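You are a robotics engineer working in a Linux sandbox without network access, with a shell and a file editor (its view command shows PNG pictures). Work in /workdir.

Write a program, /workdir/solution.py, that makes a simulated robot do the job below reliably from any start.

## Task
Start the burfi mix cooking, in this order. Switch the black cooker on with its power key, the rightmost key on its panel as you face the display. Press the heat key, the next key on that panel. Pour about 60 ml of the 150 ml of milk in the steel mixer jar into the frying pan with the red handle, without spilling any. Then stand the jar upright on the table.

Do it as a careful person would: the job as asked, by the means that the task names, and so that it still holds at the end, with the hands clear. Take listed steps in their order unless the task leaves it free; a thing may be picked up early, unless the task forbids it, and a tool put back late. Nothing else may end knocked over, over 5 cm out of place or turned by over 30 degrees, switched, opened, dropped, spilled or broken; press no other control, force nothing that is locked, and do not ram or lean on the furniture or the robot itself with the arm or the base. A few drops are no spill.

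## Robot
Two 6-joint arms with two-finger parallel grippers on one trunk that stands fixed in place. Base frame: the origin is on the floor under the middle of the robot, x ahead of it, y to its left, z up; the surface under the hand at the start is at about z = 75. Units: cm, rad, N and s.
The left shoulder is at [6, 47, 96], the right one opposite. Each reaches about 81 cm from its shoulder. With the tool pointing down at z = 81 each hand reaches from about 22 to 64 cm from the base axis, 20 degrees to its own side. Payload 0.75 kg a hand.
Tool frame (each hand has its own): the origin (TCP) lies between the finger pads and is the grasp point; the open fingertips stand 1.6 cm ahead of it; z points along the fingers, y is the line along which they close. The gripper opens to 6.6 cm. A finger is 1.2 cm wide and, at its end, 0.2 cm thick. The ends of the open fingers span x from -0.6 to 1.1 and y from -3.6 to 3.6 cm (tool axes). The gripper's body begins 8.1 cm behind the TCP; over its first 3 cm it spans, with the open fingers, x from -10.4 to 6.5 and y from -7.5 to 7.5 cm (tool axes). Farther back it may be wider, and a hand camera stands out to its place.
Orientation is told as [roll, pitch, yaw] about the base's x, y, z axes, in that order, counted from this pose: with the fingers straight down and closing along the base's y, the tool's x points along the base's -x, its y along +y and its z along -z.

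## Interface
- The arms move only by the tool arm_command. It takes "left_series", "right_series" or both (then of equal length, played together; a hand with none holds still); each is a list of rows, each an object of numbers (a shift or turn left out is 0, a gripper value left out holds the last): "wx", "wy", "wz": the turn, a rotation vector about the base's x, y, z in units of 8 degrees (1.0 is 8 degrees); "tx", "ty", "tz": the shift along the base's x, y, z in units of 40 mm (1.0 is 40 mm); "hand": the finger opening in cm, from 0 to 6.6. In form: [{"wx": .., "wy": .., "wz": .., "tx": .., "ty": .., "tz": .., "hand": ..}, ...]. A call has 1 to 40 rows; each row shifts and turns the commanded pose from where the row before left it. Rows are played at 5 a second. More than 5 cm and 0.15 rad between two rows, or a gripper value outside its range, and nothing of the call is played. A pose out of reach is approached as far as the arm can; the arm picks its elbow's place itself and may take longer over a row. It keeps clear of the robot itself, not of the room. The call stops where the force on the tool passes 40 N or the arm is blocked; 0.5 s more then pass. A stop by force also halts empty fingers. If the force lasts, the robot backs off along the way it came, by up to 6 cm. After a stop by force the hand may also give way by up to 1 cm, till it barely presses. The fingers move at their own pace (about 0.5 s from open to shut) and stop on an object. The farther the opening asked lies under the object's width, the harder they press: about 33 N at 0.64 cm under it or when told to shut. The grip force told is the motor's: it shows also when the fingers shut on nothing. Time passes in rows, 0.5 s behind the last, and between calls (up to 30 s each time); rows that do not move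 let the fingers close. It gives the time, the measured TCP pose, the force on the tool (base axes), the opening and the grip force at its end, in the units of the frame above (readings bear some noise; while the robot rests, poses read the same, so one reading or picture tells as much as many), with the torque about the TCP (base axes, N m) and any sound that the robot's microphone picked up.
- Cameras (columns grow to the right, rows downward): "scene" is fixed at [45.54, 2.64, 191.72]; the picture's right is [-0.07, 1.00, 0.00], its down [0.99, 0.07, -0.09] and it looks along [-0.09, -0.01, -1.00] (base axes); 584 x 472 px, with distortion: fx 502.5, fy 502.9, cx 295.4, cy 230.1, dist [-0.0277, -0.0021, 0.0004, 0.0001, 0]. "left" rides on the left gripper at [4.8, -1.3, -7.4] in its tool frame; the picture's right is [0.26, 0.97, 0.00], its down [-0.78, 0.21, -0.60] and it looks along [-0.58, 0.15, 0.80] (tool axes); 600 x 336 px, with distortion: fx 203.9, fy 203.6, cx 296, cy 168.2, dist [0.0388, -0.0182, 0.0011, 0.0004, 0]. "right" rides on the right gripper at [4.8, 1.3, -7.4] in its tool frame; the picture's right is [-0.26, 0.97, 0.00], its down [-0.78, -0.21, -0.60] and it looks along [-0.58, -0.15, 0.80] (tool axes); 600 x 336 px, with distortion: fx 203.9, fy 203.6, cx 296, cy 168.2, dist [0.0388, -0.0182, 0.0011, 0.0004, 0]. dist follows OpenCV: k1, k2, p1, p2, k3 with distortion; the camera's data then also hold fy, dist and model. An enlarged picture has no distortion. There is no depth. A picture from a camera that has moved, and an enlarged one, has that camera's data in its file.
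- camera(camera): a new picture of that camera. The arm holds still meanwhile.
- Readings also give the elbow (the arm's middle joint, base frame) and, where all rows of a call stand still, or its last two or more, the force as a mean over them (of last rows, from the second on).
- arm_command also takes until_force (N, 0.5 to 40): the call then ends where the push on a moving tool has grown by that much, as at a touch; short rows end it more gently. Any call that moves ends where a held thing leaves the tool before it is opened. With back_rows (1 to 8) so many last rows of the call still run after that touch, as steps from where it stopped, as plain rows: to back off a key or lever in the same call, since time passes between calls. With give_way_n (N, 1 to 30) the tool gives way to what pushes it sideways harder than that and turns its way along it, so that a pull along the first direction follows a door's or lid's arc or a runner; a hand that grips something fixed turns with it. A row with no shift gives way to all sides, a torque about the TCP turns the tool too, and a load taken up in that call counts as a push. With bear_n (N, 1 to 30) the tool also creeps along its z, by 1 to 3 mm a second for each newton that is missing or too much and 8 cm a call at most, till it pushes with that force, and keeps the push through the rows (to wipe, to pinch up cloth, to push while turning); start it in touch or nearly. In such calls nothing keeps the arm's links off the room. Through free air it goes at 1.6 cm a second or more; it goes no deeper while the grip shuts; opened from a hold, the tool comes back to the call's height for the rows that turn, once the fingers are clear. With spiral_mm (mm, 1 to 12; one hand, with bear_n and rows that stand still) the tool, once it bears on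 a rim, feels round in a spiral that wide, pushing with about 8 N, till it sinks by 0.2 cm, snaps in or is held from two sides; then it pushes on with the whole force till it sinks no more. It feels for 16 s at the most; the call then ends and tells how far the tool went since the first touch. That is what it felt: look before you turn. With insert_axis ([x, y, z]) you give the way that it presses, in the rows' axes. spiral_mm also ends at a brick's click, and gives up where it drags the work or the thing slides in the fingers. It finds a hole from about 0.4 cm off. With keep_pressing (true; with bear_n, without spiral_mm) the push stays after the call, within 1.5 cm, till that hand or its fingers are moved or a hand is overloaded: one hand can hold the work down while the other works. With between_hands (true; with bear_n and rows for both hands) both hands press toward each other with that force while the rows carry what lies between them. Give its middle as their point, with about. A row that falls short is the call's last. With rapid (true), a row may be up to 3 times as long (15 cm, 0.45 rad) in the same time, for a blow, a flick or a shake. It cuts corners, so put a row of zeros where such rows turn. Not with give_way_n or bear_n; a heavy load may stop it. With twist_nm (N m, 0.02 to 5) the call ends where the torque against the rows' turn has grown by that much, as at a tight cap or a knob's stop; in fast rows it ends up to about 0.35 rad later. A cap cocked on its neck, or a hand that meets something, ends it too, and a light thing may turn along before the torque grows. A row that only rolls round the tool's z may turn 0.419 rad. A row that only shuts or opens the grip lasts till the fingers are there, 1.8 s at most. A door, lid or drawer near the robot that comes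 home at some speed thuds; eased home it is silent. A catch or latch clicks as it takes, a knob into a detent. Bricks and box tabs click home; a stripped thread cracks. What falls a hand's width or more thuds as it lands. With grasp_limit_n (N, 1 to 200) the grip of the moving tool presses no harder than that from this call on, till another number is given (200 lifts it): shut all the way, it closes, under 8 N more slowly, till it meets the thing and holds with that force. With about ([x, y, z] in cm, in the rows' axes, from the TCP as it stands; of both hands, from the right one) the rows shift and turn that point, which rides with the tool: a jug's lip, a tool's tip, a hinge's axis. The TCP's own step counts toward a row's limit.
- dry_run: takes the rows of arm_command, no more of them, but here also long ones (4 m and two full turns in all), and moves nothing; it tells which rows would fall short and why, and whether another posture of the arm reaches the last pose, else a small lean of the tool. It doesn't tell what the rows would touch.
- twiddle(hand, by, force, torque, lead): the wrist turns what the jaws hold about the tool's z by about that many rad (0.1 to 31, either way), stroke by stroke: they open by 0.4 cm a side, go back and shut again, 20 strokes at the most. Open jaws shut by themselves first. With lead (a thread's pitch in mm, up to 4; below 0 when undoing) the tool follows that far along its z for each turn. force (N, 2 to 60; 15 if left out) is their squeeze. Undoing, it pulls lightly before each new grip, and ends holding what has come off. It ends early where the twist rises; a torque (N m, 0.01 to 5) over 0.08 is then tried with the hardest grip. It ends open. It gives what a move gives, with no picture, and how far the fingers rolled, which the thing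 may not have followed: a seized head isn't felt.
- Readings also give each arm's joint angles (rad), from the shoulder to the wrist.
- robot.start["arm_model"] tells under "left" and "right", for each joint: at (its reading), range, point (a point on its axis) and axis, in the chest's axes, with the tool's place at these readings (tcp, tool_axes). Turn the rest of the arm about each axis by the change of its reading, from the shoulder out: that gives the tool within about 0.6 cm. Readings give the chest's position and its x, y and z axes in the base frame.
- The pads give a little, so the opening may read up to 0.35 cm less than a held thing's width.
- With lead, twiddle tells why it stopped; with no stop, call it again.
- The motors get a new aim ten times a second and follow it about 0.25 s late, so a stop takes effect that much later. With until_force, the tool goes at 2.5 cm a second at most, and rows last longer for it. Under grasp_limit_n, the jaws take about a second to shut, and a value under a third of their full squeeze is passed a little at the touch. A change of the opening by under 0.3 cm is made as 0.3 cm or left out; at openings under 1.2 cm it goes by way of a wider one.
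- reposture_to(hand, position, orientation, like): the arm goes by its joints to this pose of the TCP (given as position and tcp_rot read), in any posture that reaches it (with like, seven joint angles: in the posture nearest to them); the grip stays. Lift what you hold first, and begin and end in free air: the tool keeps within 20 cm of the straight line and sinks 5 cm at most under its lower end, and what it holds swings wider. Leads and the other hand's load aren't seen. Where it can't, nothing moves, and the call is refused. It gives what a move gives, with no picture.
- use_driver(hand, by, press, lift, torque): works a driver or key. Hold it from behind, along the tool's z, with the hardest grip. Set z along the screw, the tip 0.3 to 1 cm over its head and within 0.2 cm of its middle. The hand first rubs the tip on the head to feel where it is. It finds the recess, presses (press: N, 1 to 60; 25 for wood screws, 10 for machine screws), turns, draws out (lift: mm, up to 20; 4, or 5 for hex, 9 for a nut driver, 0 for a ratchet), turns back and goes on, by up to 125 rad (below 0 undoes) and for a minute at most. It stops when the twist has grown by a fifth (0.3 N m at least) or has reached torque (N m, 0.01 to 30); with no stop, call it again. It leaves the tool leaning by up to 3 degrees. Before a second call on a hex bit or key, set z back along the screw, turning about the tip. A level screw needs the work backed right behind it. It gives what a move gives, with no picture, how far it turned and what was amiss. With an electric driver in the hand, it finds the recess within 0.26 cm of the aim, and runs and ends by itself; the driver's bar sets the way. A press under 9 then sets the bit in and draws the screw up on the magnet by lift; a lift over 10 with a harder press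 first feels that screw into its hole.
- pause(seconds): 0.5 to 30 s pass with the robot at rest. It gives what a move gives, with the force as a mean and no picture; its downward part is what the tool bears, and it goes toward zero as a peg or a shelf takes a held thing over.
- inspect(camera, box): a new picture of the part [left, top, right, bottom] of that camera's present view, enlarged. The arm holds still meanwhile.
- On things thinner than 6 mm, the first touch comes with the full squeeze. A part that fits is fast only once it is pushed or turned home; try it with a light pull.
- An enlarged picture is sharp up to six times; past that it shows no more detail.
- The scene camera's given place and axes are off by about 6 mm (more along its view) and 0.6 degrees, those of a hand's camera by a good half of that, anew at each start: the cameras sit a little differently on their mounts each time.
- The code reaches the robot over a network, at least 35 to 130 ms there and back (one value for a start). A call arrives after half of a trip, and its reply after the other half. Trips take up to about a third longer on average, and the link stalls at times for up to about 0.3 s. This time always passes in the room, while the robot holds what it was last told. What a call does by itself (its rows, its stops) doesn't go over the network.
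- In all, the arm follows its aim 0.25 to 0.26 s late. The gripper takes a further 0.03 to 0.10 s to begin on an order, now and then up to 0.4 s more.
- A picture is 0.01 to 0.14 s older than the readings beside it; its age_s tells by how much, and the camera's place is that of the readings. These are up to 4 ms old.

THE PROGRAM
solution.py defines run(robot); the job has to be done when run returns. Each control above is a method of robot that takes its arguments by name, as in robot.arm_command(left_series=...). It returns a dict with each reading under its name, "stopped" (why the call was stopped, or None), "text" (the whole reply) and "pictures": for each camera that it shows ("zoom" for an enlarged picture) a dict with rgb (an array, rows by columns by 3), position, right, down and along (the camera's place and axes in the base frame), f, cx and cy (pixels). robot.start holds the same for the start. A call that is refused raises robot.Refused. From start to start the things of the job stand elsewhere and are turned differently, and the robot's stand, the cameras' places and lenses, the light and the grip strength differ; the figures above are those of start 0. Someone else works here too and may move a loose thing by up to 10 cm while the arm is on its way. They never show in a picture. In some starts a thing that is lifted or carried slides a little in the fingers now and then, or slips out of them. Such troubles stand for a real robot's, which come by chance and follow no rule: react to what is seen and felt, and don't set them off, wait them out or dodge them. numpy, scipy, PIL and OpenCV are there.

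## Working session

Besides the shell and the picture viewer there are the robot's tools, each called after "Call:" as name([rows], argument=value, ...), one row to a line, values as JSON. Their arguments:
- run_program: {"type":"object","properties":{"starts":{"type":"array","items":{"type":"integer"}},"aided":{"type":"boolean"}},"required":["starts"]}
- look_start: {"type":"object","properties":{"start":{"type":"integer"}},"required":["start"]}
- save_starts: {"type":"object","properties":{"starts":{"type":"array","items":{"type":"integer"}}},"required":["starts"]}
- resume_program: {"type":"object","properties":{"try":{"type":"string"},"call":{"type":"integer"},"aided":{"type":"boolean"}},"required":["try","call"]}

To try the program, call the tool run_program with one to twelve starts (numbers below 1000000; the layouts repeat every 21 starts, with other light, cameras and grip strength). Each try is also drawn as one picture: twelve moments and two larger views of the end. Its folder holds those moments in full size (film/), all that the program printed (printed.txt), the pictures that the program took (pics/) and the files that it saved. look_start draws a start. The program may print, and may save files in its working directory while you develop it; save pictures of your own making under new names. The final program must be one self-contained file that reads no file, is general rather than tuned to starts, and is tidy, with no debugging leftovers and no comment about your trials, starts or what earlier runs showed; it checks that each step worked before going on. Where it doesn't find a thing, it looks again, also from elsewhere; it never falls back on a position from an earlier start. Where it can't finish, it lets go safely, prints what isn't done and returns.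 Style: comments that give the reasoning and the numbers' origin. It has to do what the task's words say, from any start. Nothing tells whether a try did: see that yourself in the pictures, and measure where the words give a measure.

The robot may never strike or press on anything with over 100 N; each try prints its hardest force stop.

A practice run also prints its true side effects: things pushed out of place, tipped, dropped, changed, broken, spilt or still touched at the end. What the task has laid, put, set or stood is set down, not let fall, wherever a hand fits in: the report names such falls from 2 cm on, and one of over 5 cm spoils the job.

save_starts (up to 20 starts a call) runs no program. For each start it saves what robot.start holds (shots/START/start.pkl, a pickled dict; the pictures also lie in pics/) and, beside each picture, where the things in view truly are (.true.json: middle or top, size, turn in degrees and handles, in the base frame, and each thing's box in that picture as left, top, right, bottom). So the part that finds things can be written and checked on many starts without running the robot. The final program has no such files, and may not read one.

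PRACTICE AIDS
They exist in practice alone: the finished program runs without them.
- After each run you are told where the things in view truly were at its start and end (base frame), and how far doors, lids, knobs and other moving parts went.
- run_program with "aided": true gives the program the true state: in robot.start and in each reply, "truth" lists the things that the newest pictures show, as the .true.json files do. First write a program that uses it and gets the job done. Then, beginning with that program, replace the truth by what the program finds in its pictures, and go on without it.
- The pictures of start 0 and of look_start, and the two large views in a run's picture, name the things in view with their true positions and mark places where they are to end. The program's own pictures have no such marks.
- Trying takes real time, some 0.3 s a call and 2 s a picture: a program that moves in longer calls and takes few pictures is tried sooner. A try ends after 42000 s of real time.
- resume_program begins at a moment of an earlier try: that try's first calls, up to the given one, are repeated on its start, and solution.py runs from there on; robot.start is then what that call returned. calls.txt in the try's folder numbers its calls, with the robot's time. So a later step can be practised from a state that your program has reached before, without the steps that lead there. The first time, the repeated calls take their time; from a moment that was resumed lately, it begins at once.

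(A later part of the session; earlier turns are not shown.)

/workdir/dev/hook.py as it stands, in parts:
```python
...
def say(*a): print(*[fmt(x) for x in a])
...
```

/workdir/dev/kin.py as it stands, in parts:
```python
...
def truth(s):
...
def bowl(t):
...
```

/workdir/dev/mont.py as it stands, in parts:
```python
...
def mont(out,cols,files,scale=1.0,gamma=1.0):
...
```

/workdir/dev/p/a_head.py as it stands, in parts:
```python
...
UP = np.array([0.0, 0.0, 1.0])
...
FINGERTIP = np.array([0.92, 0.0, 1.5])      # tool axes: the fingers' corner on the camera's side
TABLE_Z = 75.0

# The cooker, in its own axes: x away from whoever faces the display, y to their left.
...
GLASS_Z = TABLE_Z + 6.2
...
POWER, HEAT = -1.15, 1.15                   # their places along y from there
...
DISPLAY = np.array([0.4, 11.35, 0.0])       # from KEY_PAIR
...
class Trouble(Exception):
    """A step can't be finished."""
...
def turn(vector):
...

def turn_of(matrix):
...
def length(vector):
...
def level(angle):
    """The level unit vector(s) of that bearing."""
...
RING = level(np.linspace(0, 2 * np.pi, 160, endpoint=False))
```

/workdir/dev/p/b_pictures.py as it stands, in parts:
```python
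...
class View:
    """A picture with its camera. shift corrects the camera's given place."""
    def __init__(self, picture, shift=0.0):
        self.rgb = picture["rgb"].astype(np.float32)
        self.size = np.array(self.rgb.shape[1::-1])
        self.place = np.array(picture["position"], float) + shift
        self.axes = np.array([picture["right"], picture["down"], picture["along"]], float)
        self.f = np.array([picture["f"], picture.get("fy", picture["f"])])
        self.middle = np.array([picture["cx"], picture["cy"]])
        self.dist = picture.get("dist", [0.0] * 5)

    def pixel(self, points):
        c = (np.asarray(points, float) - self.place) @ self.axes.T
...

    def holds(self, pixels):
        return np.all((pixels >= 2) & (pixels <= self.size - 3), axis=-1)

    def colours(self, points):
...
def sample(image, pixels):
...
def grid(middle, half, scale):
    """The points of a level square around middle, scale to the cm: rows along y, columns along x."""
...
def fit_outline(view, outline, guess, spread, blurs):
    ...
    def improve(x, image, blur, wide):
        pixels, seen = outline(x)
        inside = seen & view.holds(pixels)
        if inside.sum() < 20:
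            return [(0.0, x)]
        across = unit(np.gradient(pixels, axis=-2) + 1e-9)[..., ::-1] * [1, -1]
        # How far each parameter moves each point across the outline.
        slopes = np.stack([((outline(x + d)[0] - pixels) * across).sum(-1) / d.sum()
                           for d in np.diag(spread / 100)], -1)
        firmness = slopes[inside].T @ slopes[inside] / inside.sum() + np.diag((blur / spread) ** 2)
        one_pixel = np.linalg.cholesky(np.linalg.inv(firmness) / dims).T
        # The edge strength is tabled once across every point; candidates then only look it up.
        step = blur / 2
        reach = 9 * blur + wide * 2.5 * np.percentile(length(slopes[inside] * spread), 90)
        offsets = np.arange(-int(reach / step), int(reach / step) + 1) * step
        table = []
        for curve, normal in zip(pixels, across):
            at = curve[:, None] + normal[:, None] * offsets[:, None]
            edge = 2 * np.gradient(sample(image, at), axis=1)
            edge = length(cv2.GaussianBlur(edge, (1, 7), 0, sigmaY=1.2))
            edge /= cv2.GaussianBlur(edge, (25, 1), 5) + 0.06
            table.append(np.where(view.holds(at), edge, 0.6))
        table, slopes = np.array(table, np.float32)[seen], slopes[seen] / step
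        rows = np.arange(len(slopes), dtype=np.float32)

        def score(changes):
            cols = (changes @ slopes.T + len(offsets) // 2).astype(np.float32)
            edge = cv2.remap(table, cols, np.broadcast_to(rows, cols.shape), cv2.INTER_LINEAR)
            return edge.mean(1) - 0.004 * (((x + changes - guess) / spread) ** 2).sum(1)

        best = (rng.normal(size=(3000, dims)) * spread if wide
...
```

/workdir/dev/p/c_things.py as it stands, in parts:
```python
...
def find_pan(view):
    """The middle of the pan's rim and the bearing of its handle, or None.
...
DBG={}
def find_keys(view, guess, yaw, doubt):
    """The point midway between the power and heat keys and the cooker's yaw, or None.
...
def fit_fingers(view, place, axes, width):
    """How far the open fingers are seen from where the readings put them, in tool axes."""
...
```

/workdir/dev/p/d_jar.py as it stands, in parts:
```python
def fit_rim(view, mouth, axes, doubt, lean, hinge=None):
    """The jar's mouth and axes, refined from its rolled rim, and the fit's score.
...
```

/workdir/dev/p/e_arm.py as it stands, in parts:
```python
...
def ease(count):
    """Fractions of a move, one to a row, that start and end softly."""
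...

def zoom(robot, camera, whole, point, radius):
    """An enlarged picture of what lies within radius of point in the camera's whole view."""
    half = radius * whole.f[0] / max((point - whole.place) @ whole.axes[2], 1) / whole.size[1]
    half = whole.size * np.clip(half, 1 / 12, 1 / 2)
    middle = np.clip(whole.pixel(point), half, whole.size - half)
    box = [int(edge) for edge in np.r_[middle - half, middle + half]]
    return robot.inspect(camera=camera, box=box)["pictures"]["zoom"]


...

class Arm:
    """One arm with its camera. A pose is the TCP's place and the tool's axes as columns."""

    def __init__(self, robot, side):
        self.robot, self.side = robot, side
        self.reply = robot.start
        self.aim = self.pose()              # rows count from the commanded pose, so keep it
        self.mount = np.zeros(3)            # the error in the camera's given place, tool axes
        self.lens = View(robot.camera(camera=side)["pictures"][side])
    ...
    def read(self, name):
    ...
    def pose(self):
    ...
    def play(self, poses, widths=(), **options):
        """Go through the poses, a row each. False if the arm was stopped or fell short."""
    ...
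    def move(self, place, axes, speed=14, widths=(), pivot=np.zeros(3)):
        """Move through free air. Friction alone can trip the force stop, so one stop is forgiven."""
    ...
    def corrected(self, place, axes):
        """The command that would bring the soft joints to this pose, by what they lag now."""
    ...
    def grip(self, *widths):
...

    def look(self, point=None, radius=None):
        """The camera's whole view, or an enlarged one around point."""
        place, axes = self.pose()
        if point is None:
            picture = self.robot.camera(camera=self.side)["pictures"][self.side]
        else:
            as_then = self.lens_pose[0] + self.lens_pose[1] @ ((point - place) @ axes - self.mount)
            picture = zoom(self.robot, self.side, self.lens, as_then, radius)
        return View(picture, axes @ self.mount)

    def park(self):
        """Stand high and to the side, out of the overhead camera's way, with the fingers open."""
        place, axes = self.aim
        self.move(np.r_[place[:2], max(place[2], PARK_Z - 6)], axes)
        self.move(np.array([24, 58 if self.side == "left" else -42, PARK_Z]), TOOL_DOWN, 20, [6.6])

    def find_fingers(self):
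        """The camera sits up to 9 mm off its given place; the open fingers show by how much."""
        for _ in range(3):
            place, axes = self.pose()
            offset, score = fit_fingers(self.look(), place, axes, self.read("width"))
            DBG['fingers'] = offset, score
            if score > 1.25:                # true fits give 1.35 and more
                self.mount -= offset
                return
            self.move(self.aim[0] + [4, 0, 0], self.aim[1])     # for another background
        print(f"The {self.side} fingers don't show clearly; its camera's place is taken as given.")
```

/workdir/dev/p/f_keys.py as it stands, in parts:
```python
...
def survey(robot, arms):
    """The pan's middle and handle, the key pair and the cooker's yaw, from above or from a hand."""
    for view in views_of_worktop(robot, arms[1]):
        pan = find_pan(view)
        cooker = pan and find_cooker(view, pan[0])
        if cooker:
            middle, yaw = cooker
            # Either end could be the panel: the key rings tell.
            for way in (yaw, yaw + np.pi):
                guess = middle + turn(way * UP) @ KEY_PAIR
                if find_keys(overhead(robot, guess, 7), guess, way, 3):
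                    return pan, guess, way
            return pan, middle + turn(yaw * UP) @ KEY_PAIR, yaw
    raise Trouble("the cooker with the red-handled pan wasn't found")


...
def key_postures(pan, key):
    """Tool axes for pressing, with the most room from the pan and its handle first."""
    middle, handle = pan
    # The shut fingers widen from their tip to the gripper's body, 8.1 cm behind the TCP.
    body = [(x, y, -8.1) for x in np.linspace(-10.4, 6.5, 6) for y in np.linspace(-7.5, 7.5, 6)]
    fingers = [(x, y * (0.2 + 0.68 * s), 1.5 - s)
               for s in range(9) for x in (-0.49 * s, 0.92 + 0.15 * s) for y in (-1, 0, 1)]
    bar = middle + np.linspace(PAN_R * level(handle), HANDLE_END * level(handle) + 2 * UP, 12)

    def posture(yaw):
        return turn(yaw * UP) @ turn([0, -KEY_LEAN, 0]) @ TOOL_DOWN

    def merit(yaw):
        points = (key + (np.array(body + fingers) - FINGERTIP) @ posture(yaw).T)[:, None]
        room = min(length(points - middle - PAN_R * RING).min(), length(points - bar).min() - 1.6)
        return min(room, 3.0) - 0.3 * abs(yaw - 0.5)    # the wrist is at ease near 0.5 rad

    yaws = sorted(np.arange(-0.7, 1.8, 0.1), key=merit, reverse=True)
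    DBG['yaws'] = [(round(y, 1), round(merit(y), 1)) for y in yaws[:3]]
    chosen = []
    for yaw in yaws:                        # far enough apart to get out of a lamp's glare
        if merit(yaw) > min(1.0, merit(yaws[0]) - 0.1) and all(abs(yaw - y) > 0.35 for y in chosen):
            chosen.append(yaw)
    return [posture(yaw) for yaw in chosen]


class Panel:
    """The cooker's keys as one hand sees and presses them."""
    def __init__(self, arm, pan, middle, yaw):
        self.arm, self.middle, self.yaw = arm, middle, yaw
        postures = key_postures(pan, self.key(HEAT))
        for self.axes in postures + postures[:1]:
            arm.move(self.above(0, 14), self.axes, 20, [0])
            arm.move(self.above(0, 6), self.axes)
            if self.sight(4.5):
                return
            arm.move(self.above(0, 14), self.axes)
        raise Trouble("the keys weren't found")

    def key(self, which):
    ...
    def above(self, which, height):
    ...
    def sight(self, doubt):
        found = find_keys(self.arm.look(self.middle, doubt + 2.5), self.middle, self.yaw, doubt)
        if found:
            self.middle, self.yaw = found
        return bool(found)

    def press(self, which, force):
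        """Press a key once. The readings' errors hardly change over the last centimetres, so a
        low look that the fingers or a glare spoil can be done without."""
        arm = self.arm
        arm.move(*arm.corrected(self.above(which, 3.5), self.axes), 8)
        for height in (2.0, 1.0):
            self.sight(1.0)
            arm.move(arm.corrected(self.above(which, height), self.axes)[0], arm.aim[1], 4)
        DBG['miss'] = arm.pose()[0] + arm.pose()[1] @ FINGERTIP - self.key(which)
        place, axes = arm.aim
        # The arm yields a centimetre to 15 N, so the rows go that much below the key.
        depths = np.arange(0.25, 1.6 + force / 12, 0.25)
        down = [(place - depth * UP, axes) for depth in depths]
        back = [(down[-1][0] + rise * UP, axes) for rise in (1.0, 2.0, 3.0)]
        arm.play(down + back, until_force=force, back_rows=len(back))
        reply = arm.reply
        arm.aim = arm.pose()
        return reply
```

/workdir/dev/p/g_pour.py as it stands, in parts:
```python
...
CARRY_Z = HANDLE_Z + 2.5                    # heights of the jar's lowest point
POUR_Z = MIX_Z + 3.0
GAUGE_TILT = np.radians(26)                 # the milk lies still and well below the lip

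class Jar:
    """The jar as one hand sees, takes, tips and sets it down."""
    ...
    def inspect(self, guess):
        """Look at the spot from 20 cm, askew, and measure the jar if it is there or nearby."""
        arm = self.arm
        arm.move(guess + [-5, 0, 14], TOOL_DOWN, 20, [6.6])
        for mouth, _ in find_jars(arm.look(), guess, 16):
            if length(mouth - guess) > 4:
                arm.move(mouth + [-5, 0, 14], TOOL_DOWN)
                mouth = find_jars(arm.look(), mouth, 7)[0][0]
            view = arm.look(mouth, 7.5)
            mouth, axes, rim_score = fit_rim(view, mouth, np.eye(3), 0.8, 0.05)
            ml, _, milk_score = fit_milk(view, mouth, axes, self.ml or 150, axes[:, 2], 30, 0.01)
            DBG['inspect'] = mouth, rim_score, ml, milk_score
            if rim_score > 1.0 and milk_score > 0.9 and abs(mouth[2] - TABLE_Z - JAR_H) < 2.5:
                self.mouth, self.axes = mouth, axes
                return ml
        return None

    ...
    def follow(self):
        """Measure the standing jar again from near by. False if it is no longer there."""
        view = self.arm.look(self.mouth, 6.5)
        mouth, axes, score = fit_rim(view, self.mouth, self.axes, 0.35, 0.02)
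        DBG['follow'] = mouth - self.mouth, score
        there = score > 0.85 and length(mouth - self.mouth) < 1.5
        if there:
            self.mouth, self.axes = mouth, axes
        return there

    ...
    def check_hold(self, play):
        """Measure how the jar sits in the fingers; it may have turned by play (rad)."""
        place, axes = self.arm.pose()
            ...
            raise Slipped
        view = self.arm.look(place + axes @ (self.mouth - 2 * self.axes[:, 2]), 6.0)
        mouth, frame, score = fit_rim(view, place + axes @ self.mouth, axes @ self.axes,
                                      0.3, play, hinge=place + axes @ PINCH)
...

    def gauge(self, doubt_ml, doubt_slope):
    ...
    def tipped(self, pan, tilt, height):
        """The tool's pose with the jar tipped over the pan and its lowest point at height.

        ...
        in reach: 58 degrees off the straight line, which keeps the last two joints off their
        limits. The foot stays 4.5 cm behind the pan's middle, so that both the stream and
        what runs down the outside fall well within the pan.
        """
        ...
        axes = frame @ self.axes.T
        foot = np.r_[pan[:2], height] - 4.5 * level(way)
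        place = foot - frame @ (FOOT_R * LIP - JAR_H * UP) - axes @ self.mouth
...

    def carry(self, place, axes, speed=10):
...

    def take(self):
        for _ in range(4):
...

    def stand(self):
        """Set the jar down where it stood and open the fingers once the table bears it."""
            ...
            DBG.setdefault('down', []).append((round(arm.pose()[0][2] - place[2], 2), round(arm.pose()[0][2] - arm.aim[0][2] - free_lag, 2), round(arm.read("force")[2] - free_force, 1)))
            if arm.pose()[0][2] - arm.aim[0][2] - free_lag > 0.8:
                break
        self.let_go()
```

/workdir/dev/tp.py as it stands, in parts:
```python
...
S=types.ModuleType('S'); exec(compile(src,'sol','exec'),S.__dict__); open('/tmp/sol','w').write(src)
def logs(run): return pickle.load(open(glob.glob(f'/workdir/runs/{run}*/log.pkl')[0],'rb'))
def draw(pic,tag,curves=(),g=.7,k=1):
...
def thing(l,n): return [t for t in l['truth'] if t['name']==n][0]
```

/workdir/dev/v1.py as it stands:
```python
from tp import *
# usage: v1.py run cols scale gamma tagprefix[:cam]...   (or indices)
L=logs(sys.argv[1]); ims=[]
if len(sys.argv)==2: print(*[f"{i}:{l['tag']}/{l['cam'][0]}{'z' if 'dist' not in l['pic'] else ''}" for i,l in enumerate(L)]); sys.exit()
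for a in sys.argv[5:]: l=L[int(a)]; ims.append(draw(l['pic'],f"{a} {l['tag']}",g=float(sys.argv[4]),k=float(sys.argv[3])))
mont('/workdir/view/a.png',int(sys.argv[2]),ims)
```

View /workdir/view/a.png

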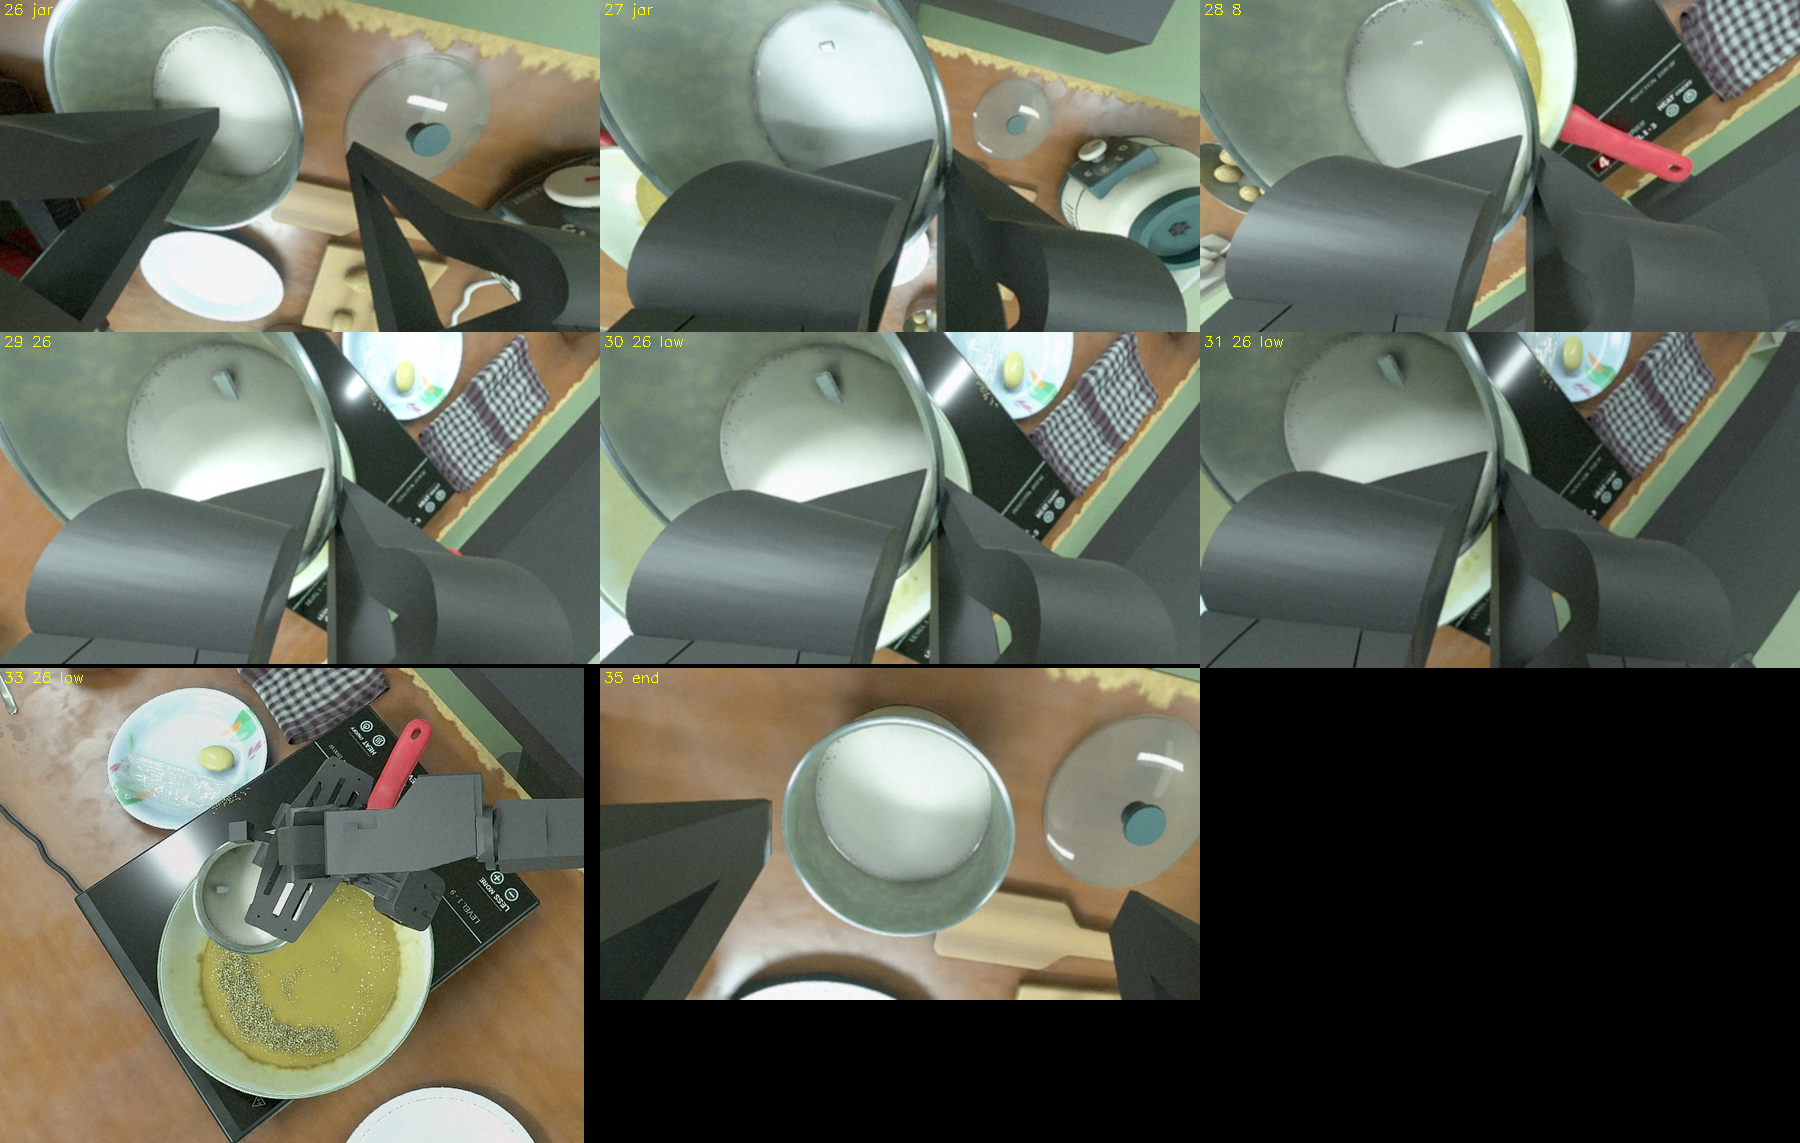

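```bash
cd /workdir/dev; cat > u9.py <<'E'
from tp import *
L=logs('012_start10'); b=bowl(truth(10)['frying pan'])
for i in(28,29,30): j=thing(L[i],'mixer jar'); print(np.array(j['centre'])-np.r_[b,0],{k:v for k,v in j.items() if k not in('centre','box')},L[i]['read']['left_position'],L[i]['read']['left_tcp_rot'])
print(b,S.find_pan(S.View(L[4]['pic'])),S.find_pan(S.View(L[32]['pic'])),L[32]['pic']['position'])
ims=[]
for i in(23,26,31):
    l=L[i]; v=S.View(l['pic']); p=np.array(l['read']['left_position']); R=rpy(*l['read']['left_tcp_rot']); w=l['read']['left_width']; x=np.array([.3,-.55,-.55])
    C=[]
    for side in(-1,1):
        P=np.array([(xx,side*(w/2+yy),1.5-s) for s in np.arange(0,6.1,.5) for xx,yy in((.92+.15*s,0),(.92+.15*s,.68*s),(-.49*s,.17*s),(-.49*s,.68*s))])
        C.append((v.pixel(p+(P+x)@R.T),(0,0,255)))
    ims.append(draw(l['pic'],'',C))
mont('/workdir/view/a.png',3,ims)
E
python u9.py
```

```text
[-5.43 -2.44 98.4 ] {'name': 'mixer jar', 'size': [10.1, 10.1, 10.2], 'yaw': -153.0, 'tilt': 3, 'foot_top_z': [92.9, 103.9]} [43.4, 6.69, 102.11] [-0.038, 0.213, 2.105]
[-0.73 -6.14 96.5 ] {'name': 'mixer jar', 'size': [10.1, 10.1, 10.2], 'yaw': -155.0, 'tilt': 22, 'foot_top_z': [89.1, 103.8]} [48.45, 4.44, 101.06] [0.169, 0.473, 2.176]
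[-0.43 -6.44 91.2 ] {'name': 'mixer jar', 'size': [10.1, 10.1, 10.2], 'yaw': -157.0, 'tilt': 26, 'foot_top_z': [83.5, 98.9]} [49.04, 4.68, 95.99] [0.239, 0.518, 2.204]
[53.43 11.04] (array([53.67, 10.33, 86.7 ]), np.float64(-2.7157103568395753)) (array([53.33, 10.33, 86.7 ]), np.float64(-2.703872885442611)) [ 59.46  38.51 178.77]
```

View /workdir/view/a.png

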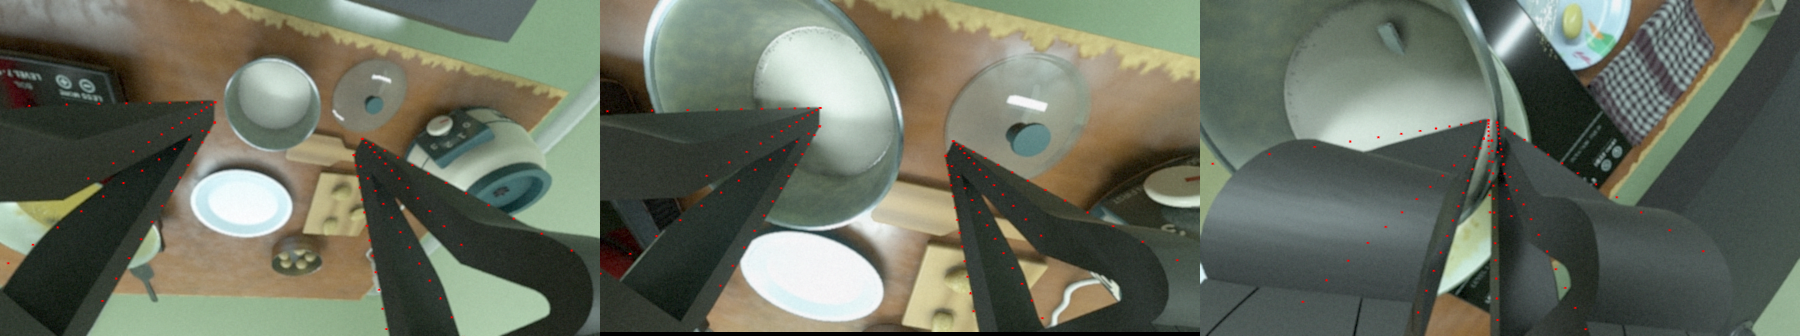

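```bash
cd /workdir/dev
python - <<'E'
def sub(f,a,b):
    s=open(f).read(); assert s.count(a)==1,(f,a,s.count(a)); open(f,'w').write(s.replace(a,b))
f='p/b_pictures.py'
sub(f,'''        self.dist = picture.get("dist", [0.0] * 5)
''','''        self.dist = picture.get("dist", [0.0] * 5)
        self.clear = np.pad(np.ones(self.size[::-1] - 4, np.float32), 2)
''')
sub(f,'''    def holds(self, pixels):
        return np.all((pixels >= 2) & (pixels <= self.size - 3), axis=-1)
''','''    def cover(self, points):
        """Leave out what lies behind the hull of these points."""
        cv2.fillConvexPoly(self.clear, cv2.convexHull(self.pixel(points).astype(np.int32)), 0)

    def holds(self, pixels):
        return sample(self.clear, pixels) > 0.99
''')
sub(f,'''        inside = seen & view.holds(pixels)
        if inside.sum() < 20:''','''        seen = seen & view.holds(pixels)
        if seen.sum() < 20:''')
sub(f,"firmness = slopes[inside].T @ slopes[inside] / inside.sum() + np.diag((blur / spread) ** 2)","slopes = slopes[seen]\n        firmness = slopes.T @ slopes / len(slopes) + np.diag((blur / spread) ** 2)")
sub(f,"length(slopes[inside] * spread)","length(slopes * spread)")
sub(f,"np.array(table, np.float32)[seen], slopes[seen] / step","np.array(table, np.float32)[seen], slopes / step")
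f='p/a_head.py'
sub(f,'''TABLE_Z = 75.0
''','''# Points on one finger (y from its inner face); it widens from the tip toward the gripper's body.
FINGER = np.array([FINGERTIP + corner for s in range(8) for corner in (
    (0.15 * s, 0, -s), (0.15 * s, 0.68 * s, -s), (-0.93 - 0.49 * s, 0.17 * s, -s), (-0.93 - 0.49 * s, 0.68 * s, -s))])
TABLE_Z = 75.0
''')
f='p/e_arm.py'
s=open(f).read()
old=s[s.index("def zoom("):s.index("class Arm")]
new='''def zoom(robot, camera, whole, points):
    """An enlarged picture of the part of the camera's whole view that shows these points."""
    pixels = np.clip(whole.pixel(points), 0, whole.size)
    low, high = pixels.min(0), pixels.max(0)
    half = whole.size / 2 * max(((high - low) / whole.size).max(), 1 / 6)
    middle = np.clip((low + high) / 2, half, whole.size - half)
    box = [int(edge) for edge in np.r_[middle - half, middle + half]]
    return robot.inspect(camera=camera, box=box)["pictures"]["zoom"]


def overhead(robot, points=None):
    """The overhead camera's whole view, or an enlarged one of these points."""
    whole = View(robot.camera(camera="scene")["pictures"]["scene"])
    return whole if points is None else View(zoom(robot, "scene", whole, points))


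'''
s=s.replace(old,new)
old=s[s.index("    def look("):s.index("    def park")]
new='''    def look(self, points=None):
        """The camera's whole view, or an enlarged one of these points, less the fingers."""
        place, axes = self.pose()
        if points is None:
            picture = self.robot.camera(camera=self.side)["pictures"][self.side]
        else:
            as_then = self.lens_pose[0] + ((points - place) @ axes - self.mount) @ self.lens_pose[1].T
            picture = zoom(self.robot, self.side, self.lens, as_then)
        view = View(picture, axes @ self.mount)
        for side in (-1, 1):
            finger = (FINGER[FINGER[:, 2] > -5] + [0.1, self.read("width") / 2, 0]) * [1, side, 1]
            view.cover(place + finger @ axes.T)
        return view

'''
s=s.replace(old,new)
s=s.replace('''            offset, score = fit_fingers(self.look(), place, axes, self.read("width"))
''','''            view = View(self.robot.camera(camera=self.side)["pictures"][self.side])
            offset, score = fit_fingers(view, place, axes, self.read("width"))
''').replace("self.mount -= offset","self.mount = -offset")
open(f,'w').write(s)
f='p/f_keys.py'
sub(f,"overhead(robot, guess, 7)","overhead(robot, guess + 7 * RING)")
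sub(f,"self.arm.look(self.middle, doubt + 2.5)","self.arm.look(self.middle + (doubt + 2.5) * RING)")
sub(f,'''    fingers = [(x, y * (0.2 + 0.68 * s), 1.5 - s)
               for s in range(9) for x in (-0.49 * s, 0.92 + 0.15 * s) for y in (-1, 0, 1)]
''','''    hand = np.r_[body, FINGER, FINGER * [1, -1, 1]] - FINGERTIP
''')
sub(f,"(key + (np.array(body + fingers) - FINGERTIP) @ posture(yaw).T)","(key + hand @ posture(yaw).T)")
sub(f,"    # The shut fingers widen from their tip to the gripper's body, 8.1 cm behind the TCP.\n","")
sub(f,'''                if find_keys(overhead(robot, guess + 7 * RING), guess, way, 3):
                    return pan, guess, way
''','''                keys = find_keys(overhead(robot, guess + 7 * RING), guess, way, 3)
                if keys:                    # the range is poor from up there: back onto the glass
                    ray = keys[0] - view.place
                    return pan, view.place + ray * (GLASS_Z - view.place[2]) / ray[2], keys[1]
''')
s=open(f).read()
s=s[:s.index("    def press(self")]+'''    def push(self, which, force):
        """Bring the fingertip down on a key and off it again. True if the key clicked.

        The readings' errors hardly change over the last centimetres, so a low look that the
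        fingers or a glare spoil can be done without.
        """
        arm = self.arm
        for height in (2.0, 1.0):
            self.sight(1.0)
            arm.move(arm.corrected(self.above(which, height), self.axes)[0], arm.aim[1], 4)
        DBG['miss'] = arm.pose()[0] + arm.pose()[1] @ FINGERTIP - self.key(which)
        place, axes = arm.aim
        # The arm yields about a centimetre to 12 N, so the rows may go that far below the key.
        down = [(place - depth * UP, axes) for depth in np.arange(0.25, 1.6 + force / 12, 0.25)]
        back = [(down[-1][0] + rise * UP, axes) for rise in (1.0, 2.0, 3.0)]
        arm.play(down + back, until_force=force, back_rows=len(back))
        arm.aim = arm.pose()
        return "click" in arm.reply["text"]

    def display(self, which):
        """With the hand over a key: where the display's window is lit, and where it shows dark."""
        self.arm.move(*self.arm.corrected(self.above(which, 3.5), self.axes), 8)
        view = overhead(self.arm.robot, self.window + 4 * RING)
        r, g, _ = np.moveaxis(view.colours(grid(self.window, 0.8, 15)), -1, 0)
        return r > 170, (r < 110) & (r > 1.5 * g)

    def press(self, which):
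        """Press a key until it has worked, and no oftener: the power key also switches off.

        It has worked when the display changes. Where the pan or the arm hides the display, the
        key's click has to do.
        """
        lit_before, dark = self.display(which)
        in_view = (lit_before | dark).mean() > 0.8 and dark.mean() > 0.3
        for force in (10, 16, 24):
            clicked = self.push(which, force)
            lit, dark = self.display(which)
            changed = (lit != lit_before).mean() > 0.1
            DBG.setdefault('press', []).append((force, DBG['miss'], clicked, in_view, (lit != lit_before).mean(), dark.mean()))
            if in_view and changed or clicked and not (which == POWER and dark.mean() > 0.95):
                return
        raise Trouble("a key doesn't answer")

    def leave(self):
        self.arm.move(self.above(0, 14), self.axes)
        self.arm.park()


'''
s=s.replace('''        postures = key_postures(pan, self.key(HEAT))
''','''        self.window = middle + turn(yaw * UP) @ DISPLAY     # as the overhead camera has it
        postures = key_postures(pan, self.key(HEAT))
''')
open(f,'w').write(s)
f='p/g_pour.py'
sub(f,"arm.look(mouth, 7.5)","arm.look(mouth + 7 * RING)")
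sub(f,'''        view = self.arm.look(self.mouth, 6.5)
        mouth, axes, score = fit_rim(view, self.mouth, self.axes, 0.35, 0.02)
''','''        view = self.arm.look(self.mouth + 6.5 * RING)
        mouth, axes, score = fit_rim(view, self.mouth, self.axes, 0.6, 0.02)
''')
sub(f,"there = score > 0.85 and length(mouth - self.mouth) < 1.5","there = score > 1.0 and length(mouth - self.mouth) < 3")
sub(f,'''        view = self.arm.look(place + axes @ (self.mouth - 2 * self.axes[:, 2]), 6.0)
''','''        view = self.arm.look(place + (self.mouth + 5.2 * RING @ self.axes.T) @ axes.T)
''')
sub(f,"- 4.5 * level(way)","- 4.0 * level(way)")
sub(f,"The foot stays 4.5 cm","The foot stays 4 cm")
sub(f,'''            if arm.pose()[0][2] - arm.aim[0][2] - free_lag > 0.8:
''','''            if arm.pose()[0][2] - arm.aim[0][2] - free_lag > 0.75 or arm.read("force")[2] - free_force > 8:
''')
sub(f,'''    def take(self):''','''    def tilt(self):
        return float(np.arccos(self.up @ self.arm.pose()[1] @ self.axes[:, 2]))

    def tip(self, pan, peak, rate, hold):
        """Tip the jar from the gauging pose to peak and back. Returns the tilt that it reached."""
        arm = self.arm
        # The joints' lag depends on the way they move, so read it on the way, before milk flows.
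        arm.play([self.tipped(pan, GAUGE_TILT + f * (BRIM_TILT - GAUGE_TILT), POUR_Z + 3.5 - 2 * f)
                  for f in ease(8)])
        now_place, now_axes = arm.pose()
        shift, swing = arm.aim[0] - now_place, turn_of(arm.aim[1] @ now_axes.T)
        DBG['lag'] = -shift, np.degrees(self.tilt() - BRIM_TILT)

        def command(tilt, height, share):
            place, axes = self.tipped(pan, tilt, height)
            return place + share * shift, turn(share * swing) @ axes

        rows = [command(BRIM_TILT + f * (peak - BRIM_TILT), POUR_Z + 1.5 * (1 - f), f)
                for f in ease(max(3, round(5 * (peak - BRIM_TILT) / rate)))]
        arm.play(rows + rows[-1:] * round(5 * hold))
        reached = self.tilt()
        DBG['peak'] = np.degrees(reached), arm.pose()[0] - self.tipped(pan, peak, POUR_Z)[0]
        DBG.get('at peak', lambda: 0)()
        # The shoulder's slack lets the jar sink as the motion turns round: rise first.
        arm.play([command(peak + f * (GAUGE_TILT - peak), POUR_Z + min(3.5, 1.5 * (row + 1)), 1 - f)
                  for row, f in enumerate(ease(8))])
        return reached

    def take(self):''')
sub(f,"GAUGE_TILT = np.radians(26) ","BRIM_TILT = np.radians(37)                  # short of the first drop\nGAUGE_TILT = np.radians(26) ")
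E
cat > x2.py <<'E'
def go(r):
    left,right=Arm(r,'left'),Arm(r,'right')
    for a in(left,right): a.park(); a.find_fingers()
    pan,mid,yaw=survey(r,(left,right)); r.tag='keys'
    P=Panel(right,pan,mid,yaw)
    for k in(POWER,HEAT): P.press(k)
    P.leave(); say(DBG['yaws'][0],DBG['press'])
    J=Jar(r,left); r.tag='jar'
    def info(t):
        j=r.truth['mixer jar']; p,R=left.pose(); say(t,DBG['hold'],DBG.get('gauge',''),'true',j['tilt'],'lagz',(p-left.aim[0])[2],'w',left.read('width'))
    J.take(); say(DBG['inspect'][1:],DBG['follow']); info('lifted')
    r.tag='8'; J.carry(*J.tipped(pan[0],.15,CARRY_Z+1.5)); J.gauge(3,.06); info('8')
    r.tag='26'; J.carry(*J.tipped(pan[0],GAUGE_TILT,POUR_Z+3.5),8); left.grip(*[0]*8); ml,J.up,q=J.gauge(3,.06); info('26'); say(left.read('joint angles'))
    r.tag='26b'; left.grip(*[0]*8); ml,J.up,q=J.gauge(3,.04); info('26b')
    r.tag='back'; J.carry(*J.tipped(pan[0],.15,CARRY_Z+2.5)); J.stand(); say(DBG['down'][-2:])
    r.tag='end'; say('ml',J.inspect(J.stood_at))
E
./mk.sh hook.py x2.py
```

```text
built
```

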